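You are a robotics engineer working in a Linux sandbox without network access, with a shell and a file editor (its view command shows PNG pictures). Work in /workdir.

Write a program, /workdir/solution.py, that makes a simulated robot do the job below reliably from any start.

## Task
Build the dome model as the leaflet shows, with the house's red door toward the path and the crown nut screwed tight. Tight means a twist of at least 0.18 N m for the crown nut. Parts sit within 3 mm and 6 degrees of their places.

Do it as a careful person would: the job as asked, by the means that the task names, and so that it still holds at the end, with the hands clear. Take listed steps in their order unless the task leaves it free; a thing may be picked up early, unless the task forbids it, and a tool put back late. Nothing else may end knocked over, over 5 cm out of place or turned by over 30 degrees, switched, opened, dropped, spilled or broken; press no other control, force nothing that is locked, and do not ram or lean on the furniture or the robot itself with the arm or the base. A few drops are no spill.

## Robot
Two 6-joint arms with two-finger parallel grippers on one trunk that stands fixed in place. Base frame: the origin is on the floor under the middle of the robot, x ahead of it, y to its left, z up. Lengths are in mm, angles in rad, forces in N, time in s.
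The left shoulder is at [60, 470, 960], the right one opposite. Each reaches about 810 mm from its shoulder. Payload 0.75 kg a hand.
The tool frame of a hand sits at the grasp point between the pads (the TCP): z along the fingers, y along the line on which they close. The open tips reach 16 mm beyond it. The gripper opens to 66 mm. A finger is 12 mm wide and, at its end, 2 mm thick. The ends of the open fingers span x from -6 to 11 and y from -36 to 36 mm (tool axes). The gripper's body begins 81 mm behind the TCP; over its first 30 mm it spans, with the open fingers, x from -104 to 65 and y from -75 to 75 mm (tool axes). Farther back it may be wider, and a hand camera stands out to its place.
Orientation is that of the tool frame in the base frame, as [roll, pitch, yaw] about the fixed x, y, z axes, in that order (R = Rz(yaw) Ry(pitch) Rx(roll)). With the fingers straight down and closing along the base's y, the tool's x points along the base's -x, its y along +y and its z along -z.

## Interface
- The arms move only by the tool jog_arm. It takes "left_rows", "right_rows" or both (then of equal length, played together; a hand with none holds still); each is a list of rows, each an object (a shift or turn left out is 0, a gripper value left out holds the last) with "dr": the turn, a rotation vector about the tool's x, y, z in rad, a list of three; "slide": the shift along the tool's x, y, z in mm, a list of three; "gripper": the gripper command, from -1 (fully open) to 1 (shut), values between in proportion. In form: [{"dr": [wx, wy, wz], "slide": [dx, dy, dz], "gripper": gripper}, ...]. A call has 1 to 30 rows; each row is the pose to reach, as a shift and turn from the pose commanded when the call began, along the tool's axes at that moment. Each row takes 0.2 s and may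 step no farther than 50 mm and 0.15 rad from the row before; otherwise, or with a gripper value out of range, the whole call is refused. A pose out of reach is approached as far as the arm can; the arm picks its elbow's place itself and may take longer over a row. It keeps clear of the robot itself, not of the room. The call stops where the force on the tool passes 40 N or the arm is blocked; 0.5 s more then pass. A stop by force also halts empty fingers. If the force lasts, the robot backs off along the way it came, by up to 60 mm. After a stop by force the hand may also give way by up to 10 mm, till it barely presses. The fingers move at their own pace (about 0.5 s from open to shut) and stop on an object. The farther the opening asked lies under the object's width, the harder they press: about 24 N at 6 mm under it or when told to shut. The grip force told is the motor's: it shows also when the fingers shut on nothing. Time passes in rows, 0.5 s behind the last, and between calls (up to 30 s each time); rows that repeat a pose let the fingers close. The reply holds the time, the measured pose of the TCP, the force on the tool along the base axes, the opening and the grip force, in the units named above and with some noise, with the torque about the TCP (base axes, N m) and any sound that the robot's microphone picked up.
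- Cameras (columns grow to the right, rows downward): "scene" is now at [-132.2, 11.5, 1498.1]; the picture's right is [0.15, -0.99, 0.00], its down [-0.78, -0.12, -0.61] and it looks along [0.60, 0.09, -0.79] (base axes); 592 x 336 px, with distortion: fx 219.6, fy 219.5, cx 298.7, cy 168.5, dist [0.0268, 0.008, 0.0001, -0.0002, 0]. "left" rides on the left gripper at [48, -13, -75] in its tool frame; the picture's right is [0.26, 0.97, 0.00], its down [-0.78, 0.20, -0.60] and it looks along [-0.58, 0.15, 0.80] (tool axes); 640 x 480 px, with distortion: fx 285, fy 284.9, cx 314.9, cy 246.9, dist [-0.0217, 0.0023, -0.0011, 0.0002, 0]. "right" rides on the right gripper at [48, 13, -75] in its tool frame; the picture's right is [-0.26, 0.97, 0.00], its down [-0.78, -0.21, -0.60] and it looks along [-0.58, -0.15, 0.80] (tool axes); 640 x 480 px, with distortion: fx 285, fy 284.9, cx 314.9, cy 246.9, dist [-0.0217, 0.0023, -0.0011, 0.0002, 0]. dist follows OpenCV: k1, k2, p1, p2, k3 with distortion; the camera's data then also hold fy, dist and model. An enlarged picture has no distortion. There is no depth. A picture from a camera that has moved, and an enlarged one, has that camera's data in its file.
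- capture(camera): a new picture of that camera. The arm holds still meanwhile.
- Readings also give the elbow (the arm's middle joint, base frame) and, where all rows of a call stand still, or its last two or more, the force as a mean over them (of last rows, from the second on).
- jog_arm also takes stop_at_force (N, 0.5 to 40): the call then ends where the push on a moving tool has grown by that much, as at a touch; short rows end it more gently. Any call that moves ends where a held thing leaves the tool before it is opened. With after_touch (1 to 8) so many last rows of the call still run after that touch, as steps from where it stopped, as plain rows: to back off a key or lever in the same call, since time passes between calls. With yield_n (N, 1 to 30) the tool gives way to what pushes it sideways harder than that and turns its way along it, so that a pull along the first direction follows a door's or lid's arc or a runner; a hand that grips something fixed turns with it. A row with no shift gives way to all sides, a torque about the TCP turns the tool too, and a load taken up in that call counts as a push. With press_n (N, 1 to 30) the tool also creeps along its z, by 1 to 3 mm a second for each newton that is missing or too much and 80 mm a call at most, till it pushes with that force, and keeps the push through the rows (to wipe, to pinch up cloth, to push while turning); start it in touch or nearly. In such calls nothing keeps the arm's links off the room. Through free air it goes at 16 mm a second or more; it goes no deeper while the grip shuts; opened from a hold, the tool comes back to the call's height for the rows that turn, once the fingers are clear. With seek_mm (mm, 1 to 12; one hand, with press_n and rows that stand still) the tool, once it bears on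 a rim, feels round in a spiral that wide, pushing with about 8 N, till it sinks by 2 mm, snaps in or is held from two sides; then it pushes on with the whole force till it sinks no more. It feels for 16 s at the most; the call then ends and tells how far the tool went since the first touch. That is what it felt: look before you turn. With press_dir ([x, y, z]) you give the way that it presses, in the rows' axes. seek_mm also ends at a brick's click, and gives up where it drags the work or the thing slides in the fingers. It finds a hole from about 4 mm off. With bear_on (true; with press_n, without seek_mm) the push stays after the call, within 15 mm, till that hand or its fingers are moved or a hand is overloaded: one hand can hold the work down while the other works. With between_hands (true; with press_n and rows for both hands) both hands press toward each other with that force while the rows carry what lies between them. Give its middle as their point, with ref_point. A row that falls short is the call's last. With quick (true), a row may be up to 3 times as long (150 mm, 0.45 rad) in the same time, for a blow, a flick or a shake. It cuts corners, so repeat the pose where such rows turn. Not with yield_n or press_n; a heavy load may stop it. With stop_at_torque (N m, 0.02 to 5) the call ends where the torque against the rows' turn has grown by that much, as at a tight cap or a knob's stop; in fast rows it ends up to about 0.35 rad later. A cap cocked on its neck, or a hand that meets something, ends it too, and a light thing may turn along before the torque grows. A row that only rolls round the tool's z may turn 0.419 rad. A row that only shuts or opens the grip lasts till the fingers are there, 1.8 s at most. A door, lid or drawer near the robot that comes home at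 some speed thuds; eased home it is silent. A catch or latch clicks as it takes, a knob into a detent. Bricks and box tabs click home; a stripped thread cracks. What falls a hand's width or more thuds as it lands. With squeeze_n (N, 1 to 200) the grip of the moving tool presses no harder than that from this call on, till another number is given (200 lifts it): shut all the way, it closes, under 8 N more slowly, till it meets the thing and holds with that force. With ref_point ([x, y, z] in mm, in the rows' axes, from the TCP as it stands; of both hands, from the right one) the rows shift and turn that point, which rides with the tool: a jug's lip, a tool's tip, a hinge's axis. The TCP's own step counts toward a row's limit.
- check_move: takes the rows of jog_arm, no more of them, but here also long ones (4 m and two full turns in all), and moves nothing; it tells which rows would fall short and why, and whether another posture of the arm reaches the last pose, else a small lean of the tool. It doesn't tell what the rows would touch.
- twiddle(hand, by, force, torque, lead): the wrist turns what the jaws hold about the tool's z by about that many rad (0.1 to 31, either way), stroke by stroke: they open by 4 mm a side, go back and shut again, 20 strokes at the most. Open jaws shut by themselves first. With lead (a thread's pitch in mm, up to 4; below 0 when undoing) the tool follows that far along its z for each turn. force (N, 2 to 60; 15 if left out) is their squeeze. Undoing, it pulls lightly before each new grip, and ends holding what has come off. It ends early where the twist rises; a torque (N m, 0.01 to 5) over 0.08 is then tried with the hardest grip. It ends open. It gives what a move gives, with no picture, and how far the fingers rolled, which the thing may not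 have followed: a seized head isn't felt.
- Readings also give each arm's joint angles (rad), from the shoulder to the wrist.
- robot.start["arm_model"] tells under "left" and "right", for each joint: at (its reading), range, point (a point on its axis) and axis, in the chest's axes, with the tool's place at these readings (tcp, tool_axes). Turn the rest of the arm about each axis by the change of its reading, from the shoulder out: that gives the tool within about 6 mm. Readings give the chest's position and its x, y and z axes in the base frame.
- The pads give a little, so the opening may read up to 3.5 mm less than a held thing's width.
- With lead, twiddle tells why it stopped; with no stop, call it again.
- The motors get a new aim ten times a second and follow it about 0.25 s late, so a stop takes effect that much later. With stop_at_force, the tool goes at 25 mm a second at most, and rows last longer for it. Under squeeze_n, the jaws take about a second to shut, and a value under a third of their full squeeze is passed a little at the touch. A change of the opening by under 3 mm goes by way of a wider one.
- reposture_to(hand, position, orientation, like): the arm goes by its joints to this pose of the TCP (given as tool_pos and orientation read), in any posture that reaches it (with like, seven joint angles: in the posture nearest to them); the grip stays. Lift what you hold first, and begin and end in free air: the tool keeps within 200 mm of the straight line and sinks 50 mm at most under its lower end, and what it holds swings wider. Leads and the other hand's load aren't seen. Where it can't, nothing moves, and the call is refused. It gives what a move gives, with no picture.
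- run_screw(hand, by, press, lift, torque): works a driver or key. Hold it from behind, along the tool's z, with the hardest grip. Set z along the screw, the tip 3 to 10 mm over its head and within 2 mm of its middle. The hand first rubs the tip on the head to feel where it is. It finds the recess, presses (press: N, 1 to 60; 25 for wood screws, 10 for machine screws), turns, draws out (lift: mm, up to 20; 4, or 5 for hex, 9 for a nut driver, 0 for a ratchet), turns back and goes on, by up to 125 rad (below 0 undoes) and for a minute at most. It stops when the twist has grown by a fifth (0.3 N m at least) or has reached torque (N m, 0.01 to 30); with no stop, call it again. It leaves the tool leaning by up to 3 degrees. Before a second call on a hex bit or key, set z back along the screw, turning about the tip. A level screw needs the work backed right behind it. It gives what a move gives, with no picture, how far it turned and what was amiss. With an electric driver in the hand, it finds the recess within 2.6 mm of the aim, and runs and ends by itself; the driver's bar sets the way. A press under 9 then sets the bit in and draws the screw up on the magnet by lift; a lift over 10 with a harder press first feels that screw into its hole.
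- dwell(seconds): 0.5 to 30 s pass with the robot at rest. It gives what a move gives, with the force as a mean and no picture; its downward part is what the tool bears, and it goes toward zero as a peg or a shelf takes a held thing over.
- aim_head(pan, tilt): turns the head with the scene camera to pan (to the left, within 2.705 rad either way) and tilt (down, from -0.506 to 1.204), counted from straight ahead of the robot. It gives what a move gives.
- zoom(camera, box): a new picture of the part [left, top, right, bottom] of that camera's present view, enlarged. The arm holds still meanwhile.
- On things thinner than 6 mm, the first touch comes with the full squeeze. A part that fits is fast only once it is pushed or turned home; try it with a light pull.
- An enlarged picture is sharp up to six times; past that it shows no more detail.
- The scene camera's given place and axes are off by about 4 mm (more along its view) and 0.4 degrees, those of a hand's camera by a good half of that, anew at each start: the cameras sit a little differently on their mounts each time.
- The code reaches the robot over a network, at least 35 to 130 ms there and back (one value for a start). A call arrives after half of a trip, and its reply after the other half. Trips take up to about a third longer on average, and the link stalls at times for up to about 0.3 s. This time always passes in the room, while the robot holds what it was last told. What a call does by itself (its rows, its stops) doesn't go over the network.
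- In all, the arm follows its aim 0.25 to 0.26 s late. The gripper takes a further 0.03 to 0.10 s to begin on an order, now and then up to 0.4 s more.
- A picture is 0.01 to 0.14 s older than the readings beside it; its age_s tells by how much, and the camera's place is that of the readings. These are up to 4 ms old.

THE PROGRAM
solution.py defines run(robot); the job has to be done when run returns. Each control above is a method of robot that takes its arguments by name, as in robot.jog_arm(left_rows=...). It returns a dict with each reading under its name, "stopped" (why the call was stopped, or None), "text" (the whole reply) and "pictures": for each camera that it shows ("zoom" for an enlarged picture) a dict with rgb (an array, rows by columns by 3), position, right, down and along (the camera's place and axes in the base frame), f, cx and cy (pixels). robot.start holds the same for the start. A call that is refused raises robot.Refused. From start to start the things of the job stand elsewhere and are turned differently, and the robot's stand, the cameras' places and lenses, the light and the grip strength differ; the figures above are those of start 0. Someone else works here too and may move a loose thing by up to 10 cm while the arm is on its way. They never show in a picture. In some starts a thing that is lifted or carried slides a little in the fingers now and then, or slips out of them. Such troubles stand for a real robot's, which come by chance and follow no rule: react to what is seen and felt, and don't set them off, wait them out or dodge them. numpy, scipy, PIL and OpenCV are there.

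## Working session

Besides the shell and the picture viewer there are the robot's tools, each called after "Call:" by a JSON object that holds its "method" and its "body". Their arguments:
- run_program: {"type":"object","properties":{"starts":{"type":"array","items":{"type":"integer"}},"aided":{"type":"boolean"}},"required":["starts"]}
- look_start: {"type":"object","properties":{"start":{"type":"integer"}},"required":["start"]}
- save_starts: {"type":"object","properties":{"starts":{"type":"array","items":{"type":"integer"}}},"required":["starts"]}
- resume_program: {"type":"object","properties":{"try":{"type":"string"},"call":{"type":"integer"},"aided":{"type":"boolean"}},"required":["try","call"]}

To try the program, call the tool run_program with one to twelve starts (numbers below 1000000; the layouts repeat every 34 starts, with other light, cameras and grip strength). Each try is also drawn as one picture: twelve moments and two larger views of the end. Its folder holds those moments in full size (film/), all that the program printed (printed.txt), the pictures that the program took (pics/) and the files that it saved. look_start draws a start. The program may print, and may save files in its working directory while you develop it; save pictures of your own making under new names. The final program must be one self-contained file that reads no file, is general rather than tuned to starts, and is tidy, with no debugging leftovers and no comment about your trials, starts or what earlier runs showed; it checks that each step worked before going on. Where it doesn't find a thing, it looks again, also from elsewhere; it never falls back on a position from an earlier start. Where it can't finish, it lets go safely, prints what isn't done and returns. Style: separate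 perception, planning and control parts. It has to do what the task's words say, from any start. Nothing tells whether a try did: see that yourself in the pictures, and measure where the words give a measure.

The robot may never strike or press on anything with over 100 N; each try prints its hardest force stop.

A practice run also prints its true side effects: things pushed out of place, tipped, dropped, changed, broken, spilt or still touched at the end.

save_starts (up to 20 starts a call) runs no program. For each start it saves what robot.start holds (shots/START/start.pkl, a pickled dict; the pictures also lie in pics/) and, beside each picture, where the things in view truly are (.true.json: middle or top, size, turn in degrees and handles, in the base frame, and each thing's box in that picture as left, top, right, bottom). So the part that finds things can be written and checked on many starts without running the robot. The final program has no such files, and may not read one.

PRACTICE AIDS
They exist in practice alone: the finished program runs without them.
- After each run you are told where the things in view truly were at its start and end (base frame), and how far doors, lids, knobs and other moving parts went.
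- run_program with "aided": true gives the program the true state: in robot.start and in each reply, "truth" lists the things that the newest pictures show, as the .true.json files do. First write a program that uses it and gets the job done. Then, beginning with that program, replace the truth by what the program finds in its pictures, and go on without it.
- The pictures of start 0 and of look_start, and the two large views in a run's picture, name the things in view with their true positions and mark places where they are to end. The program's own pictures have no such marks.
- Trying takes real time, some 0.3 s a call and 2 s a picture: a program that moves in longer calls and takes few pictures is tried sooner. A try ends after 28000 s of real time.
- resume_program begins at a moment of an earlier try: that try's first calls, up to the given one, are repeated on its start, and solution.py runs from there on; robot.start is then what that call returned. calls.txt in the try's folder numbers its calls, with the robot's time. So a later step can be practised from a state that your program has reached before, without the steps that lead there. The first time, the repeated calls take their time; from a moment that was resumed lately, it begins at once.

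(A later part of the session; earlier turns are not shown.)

View /tmp/a.png

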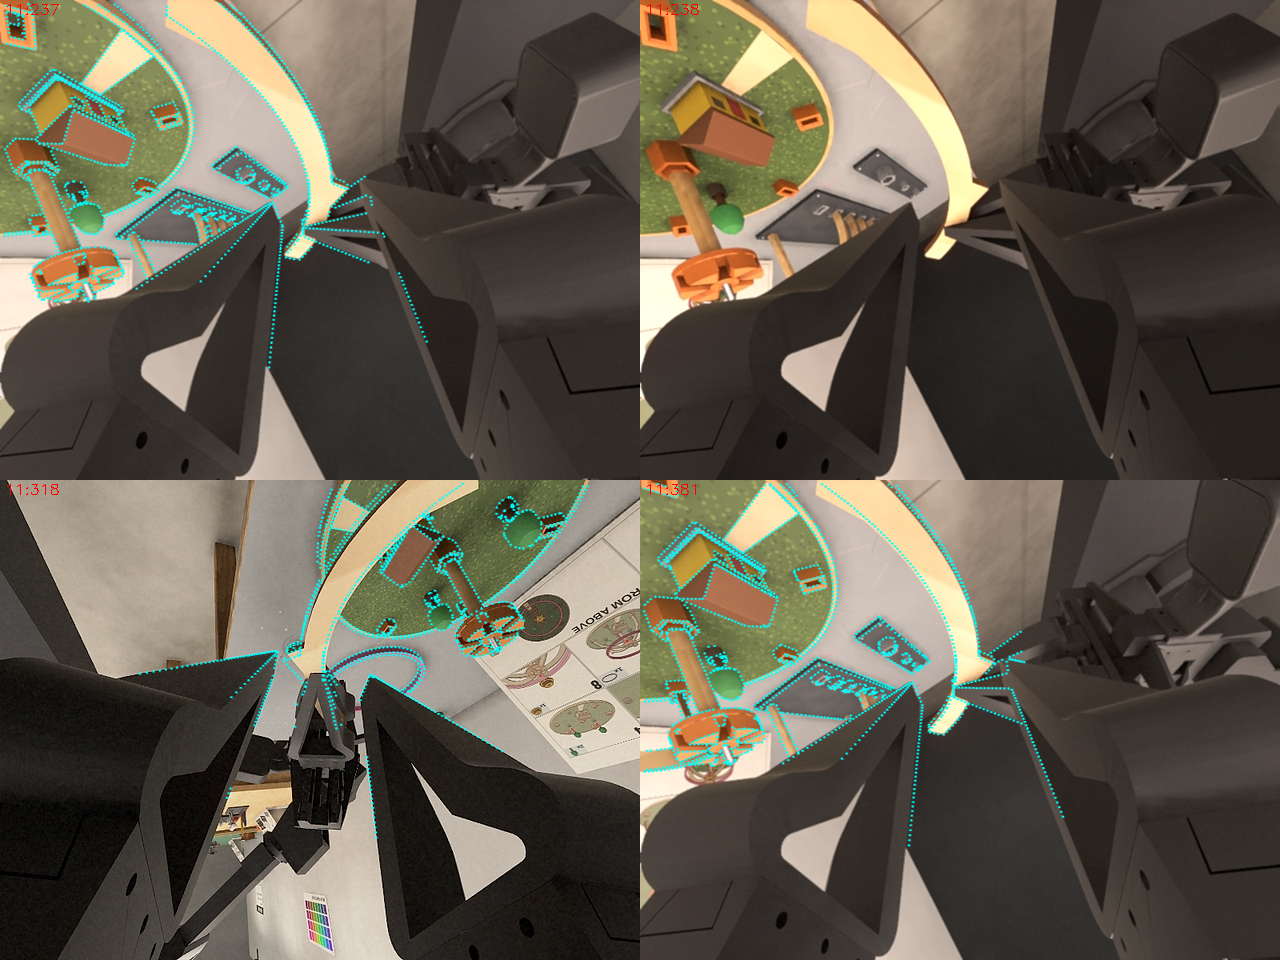

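```bash
cd /workdir; ls; wc -l src/*.py; cat src/e_view.py
```

```text
__pycache__
dev
ex
pics
runs
shots
solution.py
src
start0
   132 src/a_math.py
   127 src/b_mesh.py
   156 src/c_shapes.py
    82 src/d_arm.py
   241 src/e_view.py
   418 src/f_belief.py
   209 src/g_find.py
    93 src/h_places.py
   205 src/h_space.py
   359 src/i_grasps.py
    47 src/i_swing.py
    45 src/i_views.py
   202 src/j_motion.py
   170 src/k_skills.py
   114 src/l_insert.py
   127 src/m_screw.py
   148 src/n_survey.py
   182 src/o_job.py
  3057 total

# =============================================================================
# Perception: pictures, drawing shapes into them and finding their edges
# =============================================================================

NEAR = 12.0
HUE_AXES = np.array([[1, -0.8], [0, 1.6], [-1, -0.8]], np.float32)


def hue_of(colours):
    """Two numbers that stay the same in light and shade."""
    return np.log(np.maximum(colours, 0) + 12) @ HUE_AXES


def light_of(colours):
    return np.log(np.maximum(colours.mean(-1), 0) + 25)


class Lens:
    """A camera without distortion."""

    def __init__(self, size, f, centre):
        self.size, self.f, self.centre = np.array(size), float(f), np.array(centre, float)

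    def project(self, points):
        """Pixels of points that are given in the camera's frame."""
        return self.f * points[..., :2] / np.maximum(points[..., 2:], 1e-3) + self.centre

    def rays(self, pixels):
        xy = (np.asarray(pixels, float) - self.centre) / self.f
        return np.concatenate([xy, np.ones(xy.shape[:-1] + (1,))], -1)

    def inside(self, pixels, margin=0):
        return np.all((pixels >= margin) & (pixels <= self.size - 1 - margin), axis=-1)


class Picture(Lens):
    """A picture freed of its distortion, with the camera's pose as the robot tells it."""

    def __init__(self, data):
        rgb = np.ascontiguousarray(data["rgb"], np.uint8)
        super().__init__(rgb.shape[1::-1], data["f"], (data["cx"], data["cy"]))
        if "dist" in data:
            given = np.array([[self.f, 0, data["cx"]], [0, data.get("fy", self.f), data["cy"]], [0, 0, 1.0]])
            ideal = given.copy()
            ideal[1, 1] = self.f
            maps = cv2.initUndistortRectifyMap(given, np.array(data["dist"], float), None, ideal,
                                               tuple(self.size), cv2.CV_32FC1)
            rgb = cv2.remap(rgb, *maps, cv2.INTER_CUBIC, borderMode=cv2.BORDER_REPLICATE)
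        self.rgb = rgb
        self.smooth = cv2.GaussianBlur(rgb.astype(np.float32), (0, 0), 0.7)
        u, _, vt = np.linalg.svd(np.array([data["right"], data["down"], data["along"]], float).T)
        self.told = pose(data["position"], u @ vt)
        self.gain = np.ones(3, np.float32)

    def balance(self):
        """Takes out the colour cast, by what is grey in the picture."""
        colours = self.smooth[::3, ::3].reshape(-1, 3)
        colours = colours[(colours.min(1) > 55) & (colours.max(1) < 240)]
        for reach in (0.4, 0.2, 0.1):
            grey = colours[np.linalg.norm(hue_of(colours * self.gain), axis=1) < reach]
            if len(grey) > 100:
                self.gain = np.median(grey.mean(1, keepdims=True) / grey, axis=0)
        return self

    def colours(self, pixels):
        """White-balanced colours at a two-dimensional array of pixels."""
        pixels = pixels.astype(np.float32)
        return cv2.remap(self.smooth, pixels[..., 0], pixels[..., 1], cv2.INTER_LINEAR,
                         borderMode=cv2.BORDER_REPLICATE) * self.gain


def clip_near(corners):
    """The part of a polygon that lies before the camera."""
    kept = []
    for a, b in zip(corners, np.roll(corners, -1, 0)):
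        if a[2] >= NEAR:
            kept.append(a)
        if (a[2] >= NEAR) != (b[2] >= NEAR):
            kept.append(a + (b - a) * (NEAR - a[2]) / (b[2] - a[2]))
    return np.array(kept)


class Drawing:
    """What a picture should show: nearness (1 / depth), item, material and light of each pixel."""

    def __init__(self, picture, camera, items):
        self.picture = picture
        w, h = picture.size
        self.nearness = np.zeros((h, w), np.float32)
        self.face = np.zeros((h, w), np.int32)
        self.u = ((np.arange(w) - picture.centre[0]) / picture.f).astype(np.float32)
        self.v = ((np.arange(h) - picture.centre[1]) / picture.f).astype(np.float32)[:, None]
        item, material, rise = [[-1]], [[0]], [[1.0]]
        first = 1
        for i, (mesh, T) in enumerate(items):
            self.draw(mesh, inv(camera) @ T, first)
            first += len(mesh.faces)
            item.append(np.full(len(mesh.faces), i))
            material.append(mesh.materials)
            rise.append(mesh.normals @ T[2, :3])
        self.item, self.material, self.rise = map(np.concatenate, (item, material, rise))
        self.light = np.log(BRIGHTNESS[self.material] * (0.58 + np.where(self.rise > 0, 0.42, 0.15) * self.rise) + 25)

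    def draw(self, mesh, T, first):
        picture = self.picture
        points = apply(T, mesh.points)
        if points[:, 2].max() < NEAR:
            return
        pixels = picture.project(points)
        normals = mesh.normals @ T[:3, :3].T
        offsets = (normals * apply(T, mesh.centres)).sum(1)
        behind = points[:, 2] < NEAR
        clipped = behind.any()
        w, h = picture.size
        for i in np.flatnonzero(offsets < -1e-3):
            face = mesh.faces[i]
            corners = pixels[face]
            if clipped and behind[face].any():
                if behind[face].all():
                    continue
                corners = picture.project(clip_near(points[face]))
            (x0, y0), (x1, y1) = corners.min(0), corners.max(0)
            x0, y0, x1, y1 = max(int(x0), 0), max(int(y0), 0), min(int(x1) + 2, w), min(int(y1) + 2, h)
            if x0 >= x1 or y0 >= y1:
                continue
            mask = np.zeros((y1 - y0, x1 - x0), np.uint8)
            cv2.fillConvexPoly(mask, np.round((corners - (x0, y0)) * 8).astype(np.int32), 1, cv2.LINE_8, 3)
            a, b, c = (normals[i] / offsets[i]).astype(np.float32)
            nearness = np.minimum(a * self.u[x0:x1] + (b * self.v[y0:y1] + c),
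                                  np.float32(1 / max(points[face, 2].min(), NEAR)))
            window = self.nearness[y0:y1, x0:x1]
            shown = mask.view(bool) & (nearness > window)
            window[shown] = nearness[shown]
            self.face[y0:y1, x0:x1][shown] = first + i

    def index(self, pixels):
        pixels = np.clip(np.round(pixels).astype(int), 0, self.picture.size - 1)
        return pixels[..., 1], pixels[..., 0]


class Edges:
    """Points on the edges of one mesh that a picture should show, with the colours on both sides.

    An edge is plain where two materials meet, so that it shows in any light.
    """

    def __init__(self, drawing, mesh, T, spacing=5.0, most=400):
        picture = self.picture = drawing.picture
        points = apply(T, mesh.points)
        front = ((mesh.normals @ T[:3, :3].T) * apply(T, mesh.centres)).sum(1) < 0
        f, g = front[mesh.edge_faces.T]
        ends = mesh.edges[((f != g) | (mesh.sharp & f)) & (points[mesh.edges, 2].min(1) > NEAR)]
        a, b = picture.project(points[ends[:, 0]]), picture.project(points[ends[:, 1]])
        length = np.minimum(np.linalg.norm(b - a, axis=1), 1500) + 1e-6
        along = np.concatenate([[0], np.cumsum(length)])
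        at = np.arange(spacing / 2, along[-1], spacing)
        which = np.searchsorted(along, at) - 1
        share = ((at - along[which]) / length[which])[:, None]
        where = points[ends[which, 0]] * (1 - share) + points[ends[which, 1]] * share
        normal = unit(b - a)[which][:, ::-1] * (1, -1)
        pixel = picture.project(where)
        left, right = (drawing.index(pixel + side * normal) for side in (-2.0, 2.0))
        nearest = np.maximum(drawing.nearness[left], drawing.nearness[right])
        farthest = np.minimum(drawing.nearness[left], drawing.nearness[right])
        depth = where[:, 2]
        slack = 1.0 + 3.0 * depth / picture.f
        faces = np.c_[drawing.face[left], drawing.face[right]]
        keep = (picture.inside(pixel, 3) & (faces[:, 0] != faces[:, 1])
                & (nearest * (depth - 3 * slack) < 1) & (farthest * (depth - slack) < 1))
        for side in (-6.0, -2.0, 2.0, 6.0):
            beside = drawing.index(pixel + side * normal)
            material = drawing.material[drawing.face[beside]]
            keep &= material != MATERIALS.index("robot")
            if MATERIALS.index("finger") not in mesh.materials:
                keep &= (material != MATERIALS.index("finger")) | (drawing.nearness[beside] * (depth - 1) < 1)
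        materials, light = drawing.material[faces], np.diff(drawing.light[faces])[:, 0]
        coloured = np.linalg.norm(np.diff(HUES[materials], axis=1)[:, 0], axis=1) > 0.27
        keep = np.flatnonzero(keep & (coloured | (np.abs(light) > 0.12)))
        if len(keep) > most:
            keep = keep[np.linspace(0, len(keep) - 1, most).astype(int)]
        self.ends, self.share = ends[which[keep]], share[keep]
        self.points, self.pixel, self.normal = apply(inv(T), where[keep]), pixel[keep], normal[keep]
        self.hues, self.light, self.coloured = HUES[materials[keep]], light[keep], coloured[keep]
        self.akin = (self.hues[:, :, 0].min(1) > 0.5) & (np.ptp(self.hues[:, :, 1], axis=1) < 0.4)
        self.mixed = np.ptp(materials[keep], axis=1) > 0
        self.plain = (self.coloured & ~self.akin) | (self.mixed & (np.abs(self.light) > 0.5))

    def __len__(self):
        return len(self.pixel)

    def strength(self, before, after, chosen=slice(None)):
        """How well a step between two colours matches the expected one, from 0 to 1."""
        hues, light = self.hues[chosen, :, None], self.light[chosen, None]
        change = hues[:, 1] - hues[:, 0]
        size = np.linalg.norm(change, axis=2) + 1e-6
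        seen = hue_of(before) - hues[:, 0], hue_of(after) - hues[:, 1]
        by_hue = 1.0
        for side, sign in ((0, 1), (1, -1)):
            along = (seen[side] * change).sum(2) / size
            across = (seen[side] ** 2).sum(2) - along ** 2
            leeway = 0.2 + 0.25 * np.linalg.norm(hues[:, side], axis=2)
            by_hue = by_hue * np.clip(2.1 - 3.5 * sign * along / size, 0, 1) / (1 + (across / leeway ** 2) ** 2)
        by_hue = by_hue * np.clip(3 * (1 + ((seen[1] - seen[0]) * change).sum(2) / size ** 2) - 0.5, 0, 1)
        step = np.maximum((light_of(after) - light_of(before)) * np.sign(light), 0)
        leeway = np.where(self.mixed & self.akin, 0.5, 0.06)[chosen, None]
        by_light = np.tanh(step / (0.4 * np.abs(light) + 0.08)) / (1 + (((seen[1] - seen[0]) ** 2).sum(2) / leeway) ** 2)
        return np.where(self.coloured[chosen, None], by_hue, by_light)

    def search(self, reach):
        """Looks across each edge; gives the places of its three best matches and their strengths."""
        offsets = np.arange(-reach - 2, reach + 3)
        colours = self.picture.colours(self.pixel[:, None] + offsets[:, None] * self.normal[:, None])
        steps = colours[:, 2:] - colours[:, :-2]
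        towards = unit((self.hues[:, 1] - self.hues[:, 0]) @ np.linalg.pinv(HUE_AXES))
        slope = np.where(self.coloured[:, None], np.einsum("nkc,nc->nk", steps, towards) + 0.5 * np.abs(steps.mean(2)),
                         steps.mean(2) * np.sign(self.light)[:, None])
        strength = self.strength(colours[:, :-4], colours[:, 4:])
        low, mid, high = slope[:, :-2], slope[:, 1:-1], slope[:, 2:]
        strength = strength * ((mid >= low) & (mid > high) & (mid > 0))
        place = offsets[2:-2] + 0.5 * (high - low) / np.maximum(2 * mid - low - high, 1e-6)
        best = np.argsort(-strength, axis=1)[:, :3]
        return np.clip(np.take_along_axis(place, best, 1), -99, 99), np.take_along_axis(strength, best, 1)

    def jacobian(self, T):
        """Offsets along the normals with the mesh at T, and their change with a twist of the mesh."""
        points = apply(T, self.points)
        offset = ((self.picture.project(points) - self.pixel) * self.normal).sum(1)
        z = points[:, 2:]
        pull = np.c_[self.normal, -(self.normal * points[:, :2] / z).sum(1)] * self.picture.f / z
        pull = pull @ T[:3, :3]
        return offset, np.c_[pull, np.cross(self.points, pull)]


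def settle(offset, places, strengths, sigma):
    """Soft choice among the matches of each edge point: (gap to its match, weight)."""
    gaps = places - offset[:, None]
    weights = strengths ** 2 * np.exp(-0.5 * (gaps / sigma) ** 2)
    total = weights.sum(1)
    return (weights * gaps).sum(1) / (total + 1e-9), total / (total + 0.15)
```

```bash
cd /workdir; cat src/f_belief.py; cat dev/lib2.py dev/v.py dev/ed.py dev/mk.sh
```

```text
# =============================================================================
# Perception: what is known about the arms, the cameras and the things
# =============================================================================

def spread(shift, turn):
    """Standard deviations of a twist; each argument is one number or three, the turn in degrees."""
    return np.concatenate([np.broadcast_to(shift, 3), np.broadcast_to(turn, 3) * DEG])


class Frame:
    """A pose that is known in a parent frame, up to a small twist."""

    def __init__(self, parent, local, index):
        self.parent, self.local, self.index = parent, local, index

    @property
    def pose(self):
        return self.local if self.parent is None else self.parent.pose @ self.local

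    def jacobian(self, size):
        """The twist of this frame, in its own axes, for each unknown."""
        J = np.zeros((6, size)) if self.parent is None else adjoint(inv(self.local)) @ self.parent.jacobian(size)
        J[:, self.index] += np.eye(6)
        return J

    def state(self):
        return self.local

    def restore(self, state, step):
        self.local = state @ from_twist(step[self.index])


class Thing(Frame):
    """A frame with a shape. It counts as long as it is found, together with all that it stands on."""

    def __init__(self, parent, local, index, shape):
        super().__init__(parent, local, index)
        self.shape, self.mesh, self.found = shape, shape.mesh, False

    @property
    def carriers(self):
        return [self.parent, *self.parent.carriers] if isinstance(self.parent, Thing) else []

    @property
    def known(self):
        return all(thing.found for thing in [self, *self.carriers])

    @property
    def middle(self):
        return apply(self.pose, self.shape.centre)


class ArmFrame:
    """Where a tool truly is: its joints differ from their readings by an offset, a sag and some play."""

    OFFSET = np.full(6, 0.022)
    SAG = np.array([0, 0.003, 0.004, 0.01, 0.015, 0.01])
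    PLAY = np.array([1.3, 1.3, 1.6, 2.5, 2.5, 2.5]) * 1e-3

    def __init__(self, side, index):
        self.side, self.index = side, index
        self.errors = np.zeros((3, 6))
        self.read = self.load = None
        self.width = 66.0

    def error(self, load):
        return self.errors[0] + self.errors[1] * load + self.errors[2]

    @property
    def joints(self):
        return self.read + self.error(self.load)

    @property
    def pose(self):
        return tool_pose(self.side, self.joints)

    def reading_for(self, joints):
        """What the motors read when the joints truly stand so."""
        return joints - self.error(arm_load(self.side, joints))

    def jacobian(self, size):
        J, A = np.zeros((6, size)), arm_jacobian(self.side, self.joints)
        J[:, self.index] = np.hstack([A, A * self.load, A])
        return J

    def state(self):
        return self.errors

    def restore(self, state, step):
        self.errors = state + step[self.index].reshape(3, 6)


class Belief:
    """A Kalman filter over all frames."""

    def __init__(self, start, lenses):
        self.frames = []
        self.P = np.zeros((0, 0))
        self.arms, self.cameras, self.mounts, self.biases = {}, {}, {}, {}
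        for side in SIDES:
            arm = self.arms[side] = ArmFrame(side, self.grow(np.r_[ArmFrame.OFFSET, ArmFrame.SAG, ArmFrame.PLAY]))
            self.frames.append(arm)
            T, told = read_pose(start, side), lenses[side].told
            self.mounts[side] = pose(CAMERA_AT[side], (inv(T) @ told)[:3, :3])
            self.biases[side] = told[:3, 3] - apply(T, CAMERA_AT[side])
            self.cameras[side] = self.add(arm)
            self.put(self.cameras[side], arm, self.mounts[side], spread(3.0, 0.25))
        self.cameras["scene"], self.table = self.add(None), self.add(None)
        self.kit = [self.add(self.table, shape) for shape in KIT]
        self.base, self.rack = self.kit[:2]
        for k, rib in enumerate(self.all_of(RIB)):
            self.put(rib, self.rack, pose((0, (k - 2.5) * RACK_PITCH, PLATE), rot_z(np.pi)), spread((1, 1, 0.3), 1))
        self.take_readings(start)

    @property
    def things(self):
        return [thing for thing in self.kit if thing.known]

    @property
    def missing(self):
        return [thing for thing in self.kit if not thing.found]

    def all_of(self, shape):
        return [thing for thing in self.kit if thing.shape is shape]

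    def grow(self, sigmas):
        size = len(self.P)
        self.P = np.pad(self.P, (0, len(sigmas)))
        index = np.arange(size, len(self.P))
        self.P[index, index] = np.square(sigmas)
        return index

    def add(self, parent, shape=None):
        index = self.grow(np.zeros(6))
        frame = Frame(parent, np.eye(4), index) if shape is None else Thing(parent, np.eye(4), index, shape)
        self.frames.append(frame)
        return frame

    def mount_scene(self, lens):
        self.mounts["scene"] = lens.told
        self.put(self.cameras["scene"], None, lens.told, spread((4, 4, 6), 0.45))

    def put(self, frame, parent, local, sigmas):
        """Forgets what was known of a frame and gives it a new pose."""
        frame.parent, frame.local, frame.found = parent, local, True
        self.P[frame.index] = self.P[:, frame.index] = 0
        self.loosen(frame, sigmas)

    def loosen(self, frame, sigmas, at=None):
        """Lets a frame have moved by so much, along the axes of a pose in it."""
        A = np.eye(6) if at is None else adjoint(at)
        self.P[np.ix_(frame.index, frame.index)] += (A * np.square(sigmas)) @ A.T

    def attach(self, frame, parent):
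        """Hands a frame over to another parent, where it is."""
        F = np.eye(len(self.P))
        F[frame.index] = self.relative(frame, parent)
        frame.parent, frame.local = parent, inv(parent.pose) @ frame.pose
        self.P = F @ self.P @ F.T

    def lose(self, thing):
        if thing.parent in self.arms.values():
            self.attach(thing, self.table)
        thing.found = False

    def held(self, arm):
        return [thing for thing in self.things if thing.parent is arm]

    def relative(self, frame, other):
        """The twist of a frame against another, in its own axes, for each unknown."""
        size = len(self.P)
        return frame.jacobian(size) - adjoint(inv(frame.pose) @ other.pose) @ other.jacobian(size)

    def covariance(self, frame, other, point=(0, 0, 0)):
        """Covariance, along the base axes, of a point of a frame against another frame."""
        J = frame.pose[:3, :3] @ np.c_[np.eye(3), -skew(point)] @ self.relative(frame, other)
        return J @ self.P @ J.T

    def doubt(self, frame, other, point=(0, 0, 0)):
        """Its standard deviation in the worst direction."""
        return float(np.sqrt(max(np.linalg.eigvalsh(self.covariance(frame, other, point))[-1], 0)))

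    def take_readings(self, reply):
        """Follows the arms to their new readings; the farther they went, the less is known of their play."""
        for side, arm in self.arms.items():
            read = solve_joints(side, read_pose(reply, side))
            if arm.read is not None:
                moved = np.abs(read - arm.read).max()
                kept, play = np.exp(-moved / 0.8 - 0.03 * min(moved / 0.01, 1)), arm.index[12:]
                arm.errors = arm.errors * [[1], [1], [kept]]
                self.P[play] *= kept
                self.P[:, play] *= kept
                self.P[play, play] += (1 - kept ** 2) * ArmFrame.PLAY ** 2
            arm.read, arm.load, arm.width = read, arm_load(side, read), float(reply[side + "_width"])

    def take_camera(self, name, picture):
        """Gives the pose of a picture in its camera's frame; an arm may have crept since its reading."""
        told = self.mounts[name]
        if name in self.arms:
            arm = self.arms[name]
            T = tool_pose(name, arm.read)
            told = T @ told
            arm.read = solve_joints(name, shifted(T, picture.told[:3, 3] - told[:3, 3] - self.biases[name]))
        return pose(R=told[:3, :3].T @ picture.told[:3, :3])

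    def snapshot(self):
        return [frame.state() for frame in self.frames]

    def restore(self, snapshot, step=None):
        step = np.zeros(len(self.P)) if step is None else step
        for frame, state in zip(self.frames, snapshot):
            frame.restore(state, step)

    def robot_items(self):
        """The meshes of both arms with their poses; a camera's own housing comes under its name."""
        items = []
        for side, arm in self.arms.items():
            T = arm.pose
            items += [(FINGERS[sign], T @ pose((0, sign * arm.width / 2, 0)), None) for sign in (1, -1)]
            items += [(HAND_MESH, T, None), (CAMERA_MESH[side], T, side)]
            items += [(LINK_MESH, link, None) for link in link_poses(side, arm.joints)]
        return items

    def items(self, camera_name):
        """All that a camera may see."""
        return ([(thing.mesh, thing.pose) for thing in self.things]
                + [(mesh, T) for mesh, T, owner in self.robot_items() if owner != camera_name])


def read_pose(reply, side):
    return pose(reply[side + "_tool_pos"], Rotation.from_euler("xyz", reply[side + "_orientation"]).as_matrix())


# =============================================================================
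# Perception: fitting the belief to a picture
# =============================================================================

LEAST_QUALITY = {NUT.mesh: 0.25, HOUSE.mesh: 0.35, TREE.mesh: 0.35}


class Finger:
    """A finger as something to be fitted."""

    def __init__(self, arm, sign):
        self.arm, self.mesh, self.local = arm, FINGERS[sign], pose((0, sign * arm.width / 2, 0))

    @property
    def pose(self):
        return self.arm.pose @ self.local

    def jacobian(self, size):
        return adjoint(inv(self.local)) @ self.arm.jacobian(size)


class Match:
    """The edges of one thing in one picture, and how they move with the unknowns."""

    def __init__(self, fit, drawing, thing):
        self.thing = thing
        self.T = inv(fit.camera_pose) @ thing.pose
        self.edges = Edges(drawing, thing.mesh, self.T)
        self.link = fit.belief.relative(thing, fit.camera)
        self.quality = self.overall = 0.0
        if len(self.edges):
            self.J = self.edges.jacobian(self.T)[1]
            self.middle = self.edges.points.mean(0)

    def __len__(self):
        return len(self.edges)

    @property
    def good(self):
        return self.quality > LEAST_QUALITY.get(self.thing.mesh, 0.45)

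    def plain_count(self):
        return int(self.edges.plain.sum())

    def pixel_doubt(self, P):
        """Standard deviation of the edges' offsets in the picture."""
        variance = np.einsum("ni,ij,nj->n", self.J, self.link @ P @ self.link.T, self.J)
        return float(np.sqrt(max(np.percentile(variance, 85), 0)))

    def shift_link(self):
        """The shift of the thing's middle in the picture, for each unknown."""
        x, y, z = apply(self.T, self.middle)
        lens = self.edges.picture.f / z * np.array([[1, 0, -x / z], [0, 1, -y / z]])
        return lens @ self.T[:3, :3] @ np.c_[np.eye(3), -skew(self.middle)] @ self.link

    def best_shift(self, mean, covariance):
        """Slides the edges over the picture; gives the best shift, its step and how well it matched."""
        edges = self.edges
        reach = np.minimum(3.5 * np.sqrt(np.diag(covariance)) + 2, 160)
        step = max(1.5, reach.max() / 22)
        shifts = np.stack(np.meshgrid(*[np.arange(-r, r + step, step) for r in reach]), -1).reshape(-1, 2)
        penalty = np.einsum("ni,ij,nj->n", shifts, np.linalg.inv(covariance + np.eye(2)), shifts)
        shifts, penalty = shifts[penalty < 13] + mean, penalty[penalty < 13]
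        chosen = np.flatnonzero(edges.plain) if self.plain_count() >= 15 else np.arange(len(edges))
        chosen = chosen[::1 + len(chosen) // 110]
        at, gap = edges.pixel[chosen, None] + shifts, edges.normal[chosen, None] * (0.7 * step + 1.5)
        score = edges.strength(edges.picture.colours(at - gap), edges.picture.colours(at + gap), chosen).mean(0)
        best = np.argmax(score - 0.008 * penalty)
        return shifts[best], step, score[best]

    def information(self, step, sigma):
        """What the edges say about the unknowns after a step; errors that all edges share limit it."""
        gap, weight = settle(self.J @ (self.link @ step), self.places, self.strengths, sigma)
        plain = self.edges.plain
        self.overall = float(weight.mean())
        self.quality = float(weight[plain].mean()) if plain.sum() >= 10 else self.overall
        weight = weight * np.where(plain, 1, 0.5) / max(sigma, 1.0) ** 2
        H, b = self.J.T @ (self.J * weight[:, None]), self.J.T @ (weight * gap)
        seen = apply(self.T, self.middle)
        ray, distance = self.T[:3, :3].T @ unit(seen), norm(seen)
        shared = np.diag(spread(np.hypot(0.08, 0.2 * distance / self.edges.picture.f), 0.12) ** 2)
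        shared[:3, :3] += np.outer(ray, ray) * (distance * (0.001 + 0.25 / (self.edges.pixel.std(0).max() + 1))) ** 2
        A = adjoint(pose(self.middle))
        damp = np.linalg.inv(np.eye(6) + H @ A @ shared @ A.T)
        return self.link.T @ damp @ H @ self.link, self.link.T @ damp @ b


class Fit:
    """Corrects the belief by one picture; results holds the match of each thing in view."""

    def __init__(self, belief, name, picture):
        self.belief, self.name, self.picture = belief, name, picture
        self.camera, self.turn = belief.cameras[name], belief.take_camera(name, picture)
        self.results = {}

    @property
    def camera_pose(self):
        return self.camera.pose @ self.turn

    def matches(self, things):
        drawing = Drawing(self.picture, self.camera_pose, self.belief.items(self.name))
        found = [Match(self, drawing, thing) for thing in things if self.in_view(thing)]
        return sorted([match for match in found if len(match) >= 14], key=lambda match: -match.plain_count())

    def in_view(self, thing):
        points = apply(inv(self.camera_pose) @ thing.pose, thing.mesh.points)
        pixels = self.picture.project(points[points[:, 2] > NEAR])
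        return len(pixels) > 0 and np.all(pixels.max(0) > 0) and np.all(pixels.min(0) < self.picture.size)

    def slide(self, matches):
        """A first, coarse step; gives it with the covariance that is left."""
        step, P = np.zeros(len(self.belief.P)), self.belief.P
        for match in matches:
            link = match.shift_link()
            covariance = link @ P @ link.T
            if np.trace(covariance) > 5:
                shift, grain, score = match.best_shift(link @ step, covariance)
                if score > 0.25:
                    gain = P @ link.T @ np.linalg.inv(covariance + np.eye(2) * (0.5 * grain + 0.7) ** 2)
                    step, P = step + gain @ (shift - link @ step), P - gain @ link @ P
        return step, P

    def refine(self, matches, step, P):
        """Pulls the edges onto their matches; gives the whole step and the covariance that is left."""
        prior, more = self.belief.P, np.zeros(len(step))
        for match in matches:
            match.reach = int(np.clip(3 * match.pixel_doubt(P) + 2, 4, 24))
            match.places, match.strengths = match.edges.search(match.reach)
        for share in (1, 0.8, 0.6, 0.45, 0.3, 0.15, 0, 0):
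            H, b = np.zeros_like(prior), np.zeros(len(step))
            for match in matches:
                more_H, more_b = match.information(more, 0.9 * (match.reach / 1.6) ** share)
                H, b = H + more_H, b + more_b
            P = np.linalg.solve(np.eye(len(H)) + prior @ H, prior)
            more = P @ (b + H @ (step + more)) - step
        return step + more, (P + P.T) / 2, max(np.abs(m.J @ (m.link @ more)).max() for m in matches)

    def run(self, things, rounds=4):
        belief, before = self.belief, self.belief.snapshot()
        matches = self.matches(things)
        step, P = self.slide(matches)
        stale = step.any()
        for _ in range(rounds):
            if stale:
                belief.restore(before, step)
                matches = self.matches(things)
            if not matches:
                break
            step, P, moved = self.refine(matches, step, P)
            if moved < 3:
                break
            stale = True
        self.results.update({match.thing: match for match in matches})
        good = [match.thing for match in matches if match.good]
        if good and len(good) == len(matches):
            belief.restore(before, step)
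            belief.P = P
            return self
        belief.restore(before)
        return self.run(good, rounds) if good else self

    def blotchiness(self, thing):
        """How far a thing's pixels are from the colours and the shading that its faces should have."""
        mesh, picture = thing.mesh, self.picture
        drawing = Drawing(picture, self.camera_pose, [(mesh, thing.pose), *self.belief.items(self.name)])
        shown = cv2.erode((drawing.item[drawing.face] == 0).astype(np.uint8), np.ones((3, 3))) > 0
        faces, colours = drawing.face[shown] - 1, picture.smooth[shown] * picture.gain
        if len(faces) < 20:
            return 1.0
        materials, light = mesh.materials[faces], light_of(colours)
        terms = np.c_[materials[:, None] == np.unique(materials), mesh.normals[faces]]
        shading = light - terms @ np.linalg.lstsq(terms, light, rcond=None)[0]
        hues = hue_of(colours) - HUES[materials]
        return float(np.sqrt(np.mean(shading ** 2 + 0.2 * ((hues - np.median(hues, axis=0)) ** 2).sum(1))))

    def showed(self, thing, least):
        """The thing should show with at least so many plain edge points."""
        return thing in self.results and self.results[thing].plain_count() >= least

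    def saw(self, thing, least=20):
        return self.showed(thing, least) and self.results[thing].good

    def missed(self, thing, least=25):
        """The thing should have shown, and there is hardly a trace of it."""
        return self.showed(thing, least) and self.results[thing].quality < 0.17
import sys, json, glob, pickle, os, time
for f in sorted(glob.glob('/workdir/src/*.py')): exec(compile(open(f).read(),f,'exec'))
np.set_printoptions(precision=3, suppress=True, linewidth=190)
def load_data(path):
    d=json.load(open(path[:-4]+'.json')); d['rgb']=cv2.imread(path)[:,:,::-1]; return d
def overlay(pic,cam,items,scale=1,gamma=1,robot=True):
    dr=Drawing(pic,cam,items); im=cv2.resize((255*(pic.rgb[:,:,::-1]/255.)**gamma).astype(np.uint8),None,fx=scale,fy=scale,interpolation=cv2.INTER_CUBIC)
    for m,T in items:
        e=Edges(dr,m,inv(cam)@T,spacing=4,most=5000)
        for p in e.pixel: cv2.circle(im,tuple(np.round(((p+0.5)*scale-0.5)*16).astype(int)),9,(255,255,0),-1,cv2.LINE_AA,4)
    if robot:
        mk=(dr.material[dr.face]>=MATERIALS.index('robot')).astype(np.uint8); mk=cv2.resize(mk,None,fx=scale,fy=scale,interpolation=cv2.INTER_NEAREST)
        im[cv2.morphologyEx(mk,cv2.MORPH_GRADIENT,np.ones((2,2)))>0]=(0,0,255)
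    return im
def tile(ims,cols):
    h=max(i.shape[0] for i in ims); w=max(i.shape[1] for i in ims); rows=(len(ims)+cols-1)//cols
    M=np.zeros((rows*h,cols*w,3),np.uint8)
    for k,i in enumerate(ims): M[k//cols*h:k//cols*h+i.shape[0],k%cols*w:k%cols*w+i.shape[1]]=i
    return M
def calls_of(run):
    out=[]
    with open(f'/workdir/runs/{run}/calls.pkl','rb') as f:
        try:
            while 1: out.append(pickle.load(f))
        except EOFError: pass
    return out
def pics_of(run):
    """call number -> picture path"""
    cs=[c for c in calls_of(run) if c[1] in('zoom','capture')]
    fs=[f for f in sorted(glob.glob(f'/workdir/runs/{run}/pics/*.png'),key=lambda f:int(os.path.basename(f).split('_')[0])) if not os.path.basename(f).startswith('000_')]
    return {c[0]:f for c,f in zip(cs,fs[-len(cs):])}
class _Dummy: pass
def load_ck(path):
    g=globals()
    class U(pickle.Unpickler):
        def persistent_load(s,p): return None if p[0]=='r' else g.get(p[1],_Dummy) if p[0]=='g' else g[p[1]].mesh
    return U(open(path,'rb')).load()
SHAPES={s.name:s for s in list(globals().values()) if isinstance(s,Shape)}
def looks_of(run):
    out=[]
    with open(f'/workdir/runs/{run}/looks.pkl','rb') as f:
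        try:
            while 1: out.append(pickle.load(f))
        except EOFError: pass
    return out
def items_of(look):
    n,name,cam,things,arms=look
    items=[(SHAPES[s].mesh,T) for s,T,q in things]
    for side,(q,w) in arms.items():
        T=tool_pose(side,q)
        items+=[(FINGERS[k],T@pose((0,k*w/2,0))) for k in(1,-1)]+[(HAND_MESH,T)]+([(CAMERA_MESH[side],T)] if side!=name else [])+[(LINK_MESH,l) for l in link_poses(side,q)]
    return items
import sys; sys.path.insert(0,'/workdir/dev')
from lib2 import *
# v.py cols scale run:n[,n..] ... ; a trailing r = raw
cols,scale=int(sys.argv[1]),float(sys.argv[2]); ims=[]
for a in sys.argv[3:]:
    run,ns=a.split(':'); P=pics_of(run); LK={l[0]:l for l in looks_of(run)}
    for n in ns.split(','):
        raw=n.endswith('r'); n=int(n.rstrip('r')); pic=Picture(load_data(P[n]))
        im=overlay(pic,LK[n][2],items_of(LK[n])[:len(LK[n][3])] if False else items_of(LK[n]),1,0.8,robot=False) if n in LK and not raw else pic.rgb[:,:,::-1].copy()
        im=cv2.resize(im,None,fx=scale,fy=scale,interpolation=cv2.INTER_AREA); cv2.putText(im,f'{run[-2:]}:{n}',(4,14),0,.5,(0,0,255),1); ims.append(im)
cv2.imwrite('/tmp/a.png',tile(ims,cols))
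def sub(p,a,b):
    p='/workdir/'+p; s=open(p).read(); assert s.count(a)==1,(p,a,s.count(a)); open(p,'w').write(s.replace(a,b))
def cut(p,a,b,new):
    p='/workdir/'+p; s=open(p).read(); assert s.count(a)==1,(p,a,s.count(a)); i=s.index(a); j=s.index(b,i) if b else len(s); open(p,'w').write(s[:i]+new+s[j:])
#!/bin/bash
# usage: mk.sh experiment.py  -> solution.py = src + experiment
cd /workdir; python3 - "$@" <<'P'
import sys,glob
parts=[open(f).read().rstrip('\n')+'\n' for f in sorted(glob.glob('src/*.py'))+sys.argv[1:]]
open('solution.py','w').write('\n\n'.join(parts))
P
python3 -m py_compile solution.py && wc -l solution.py
```

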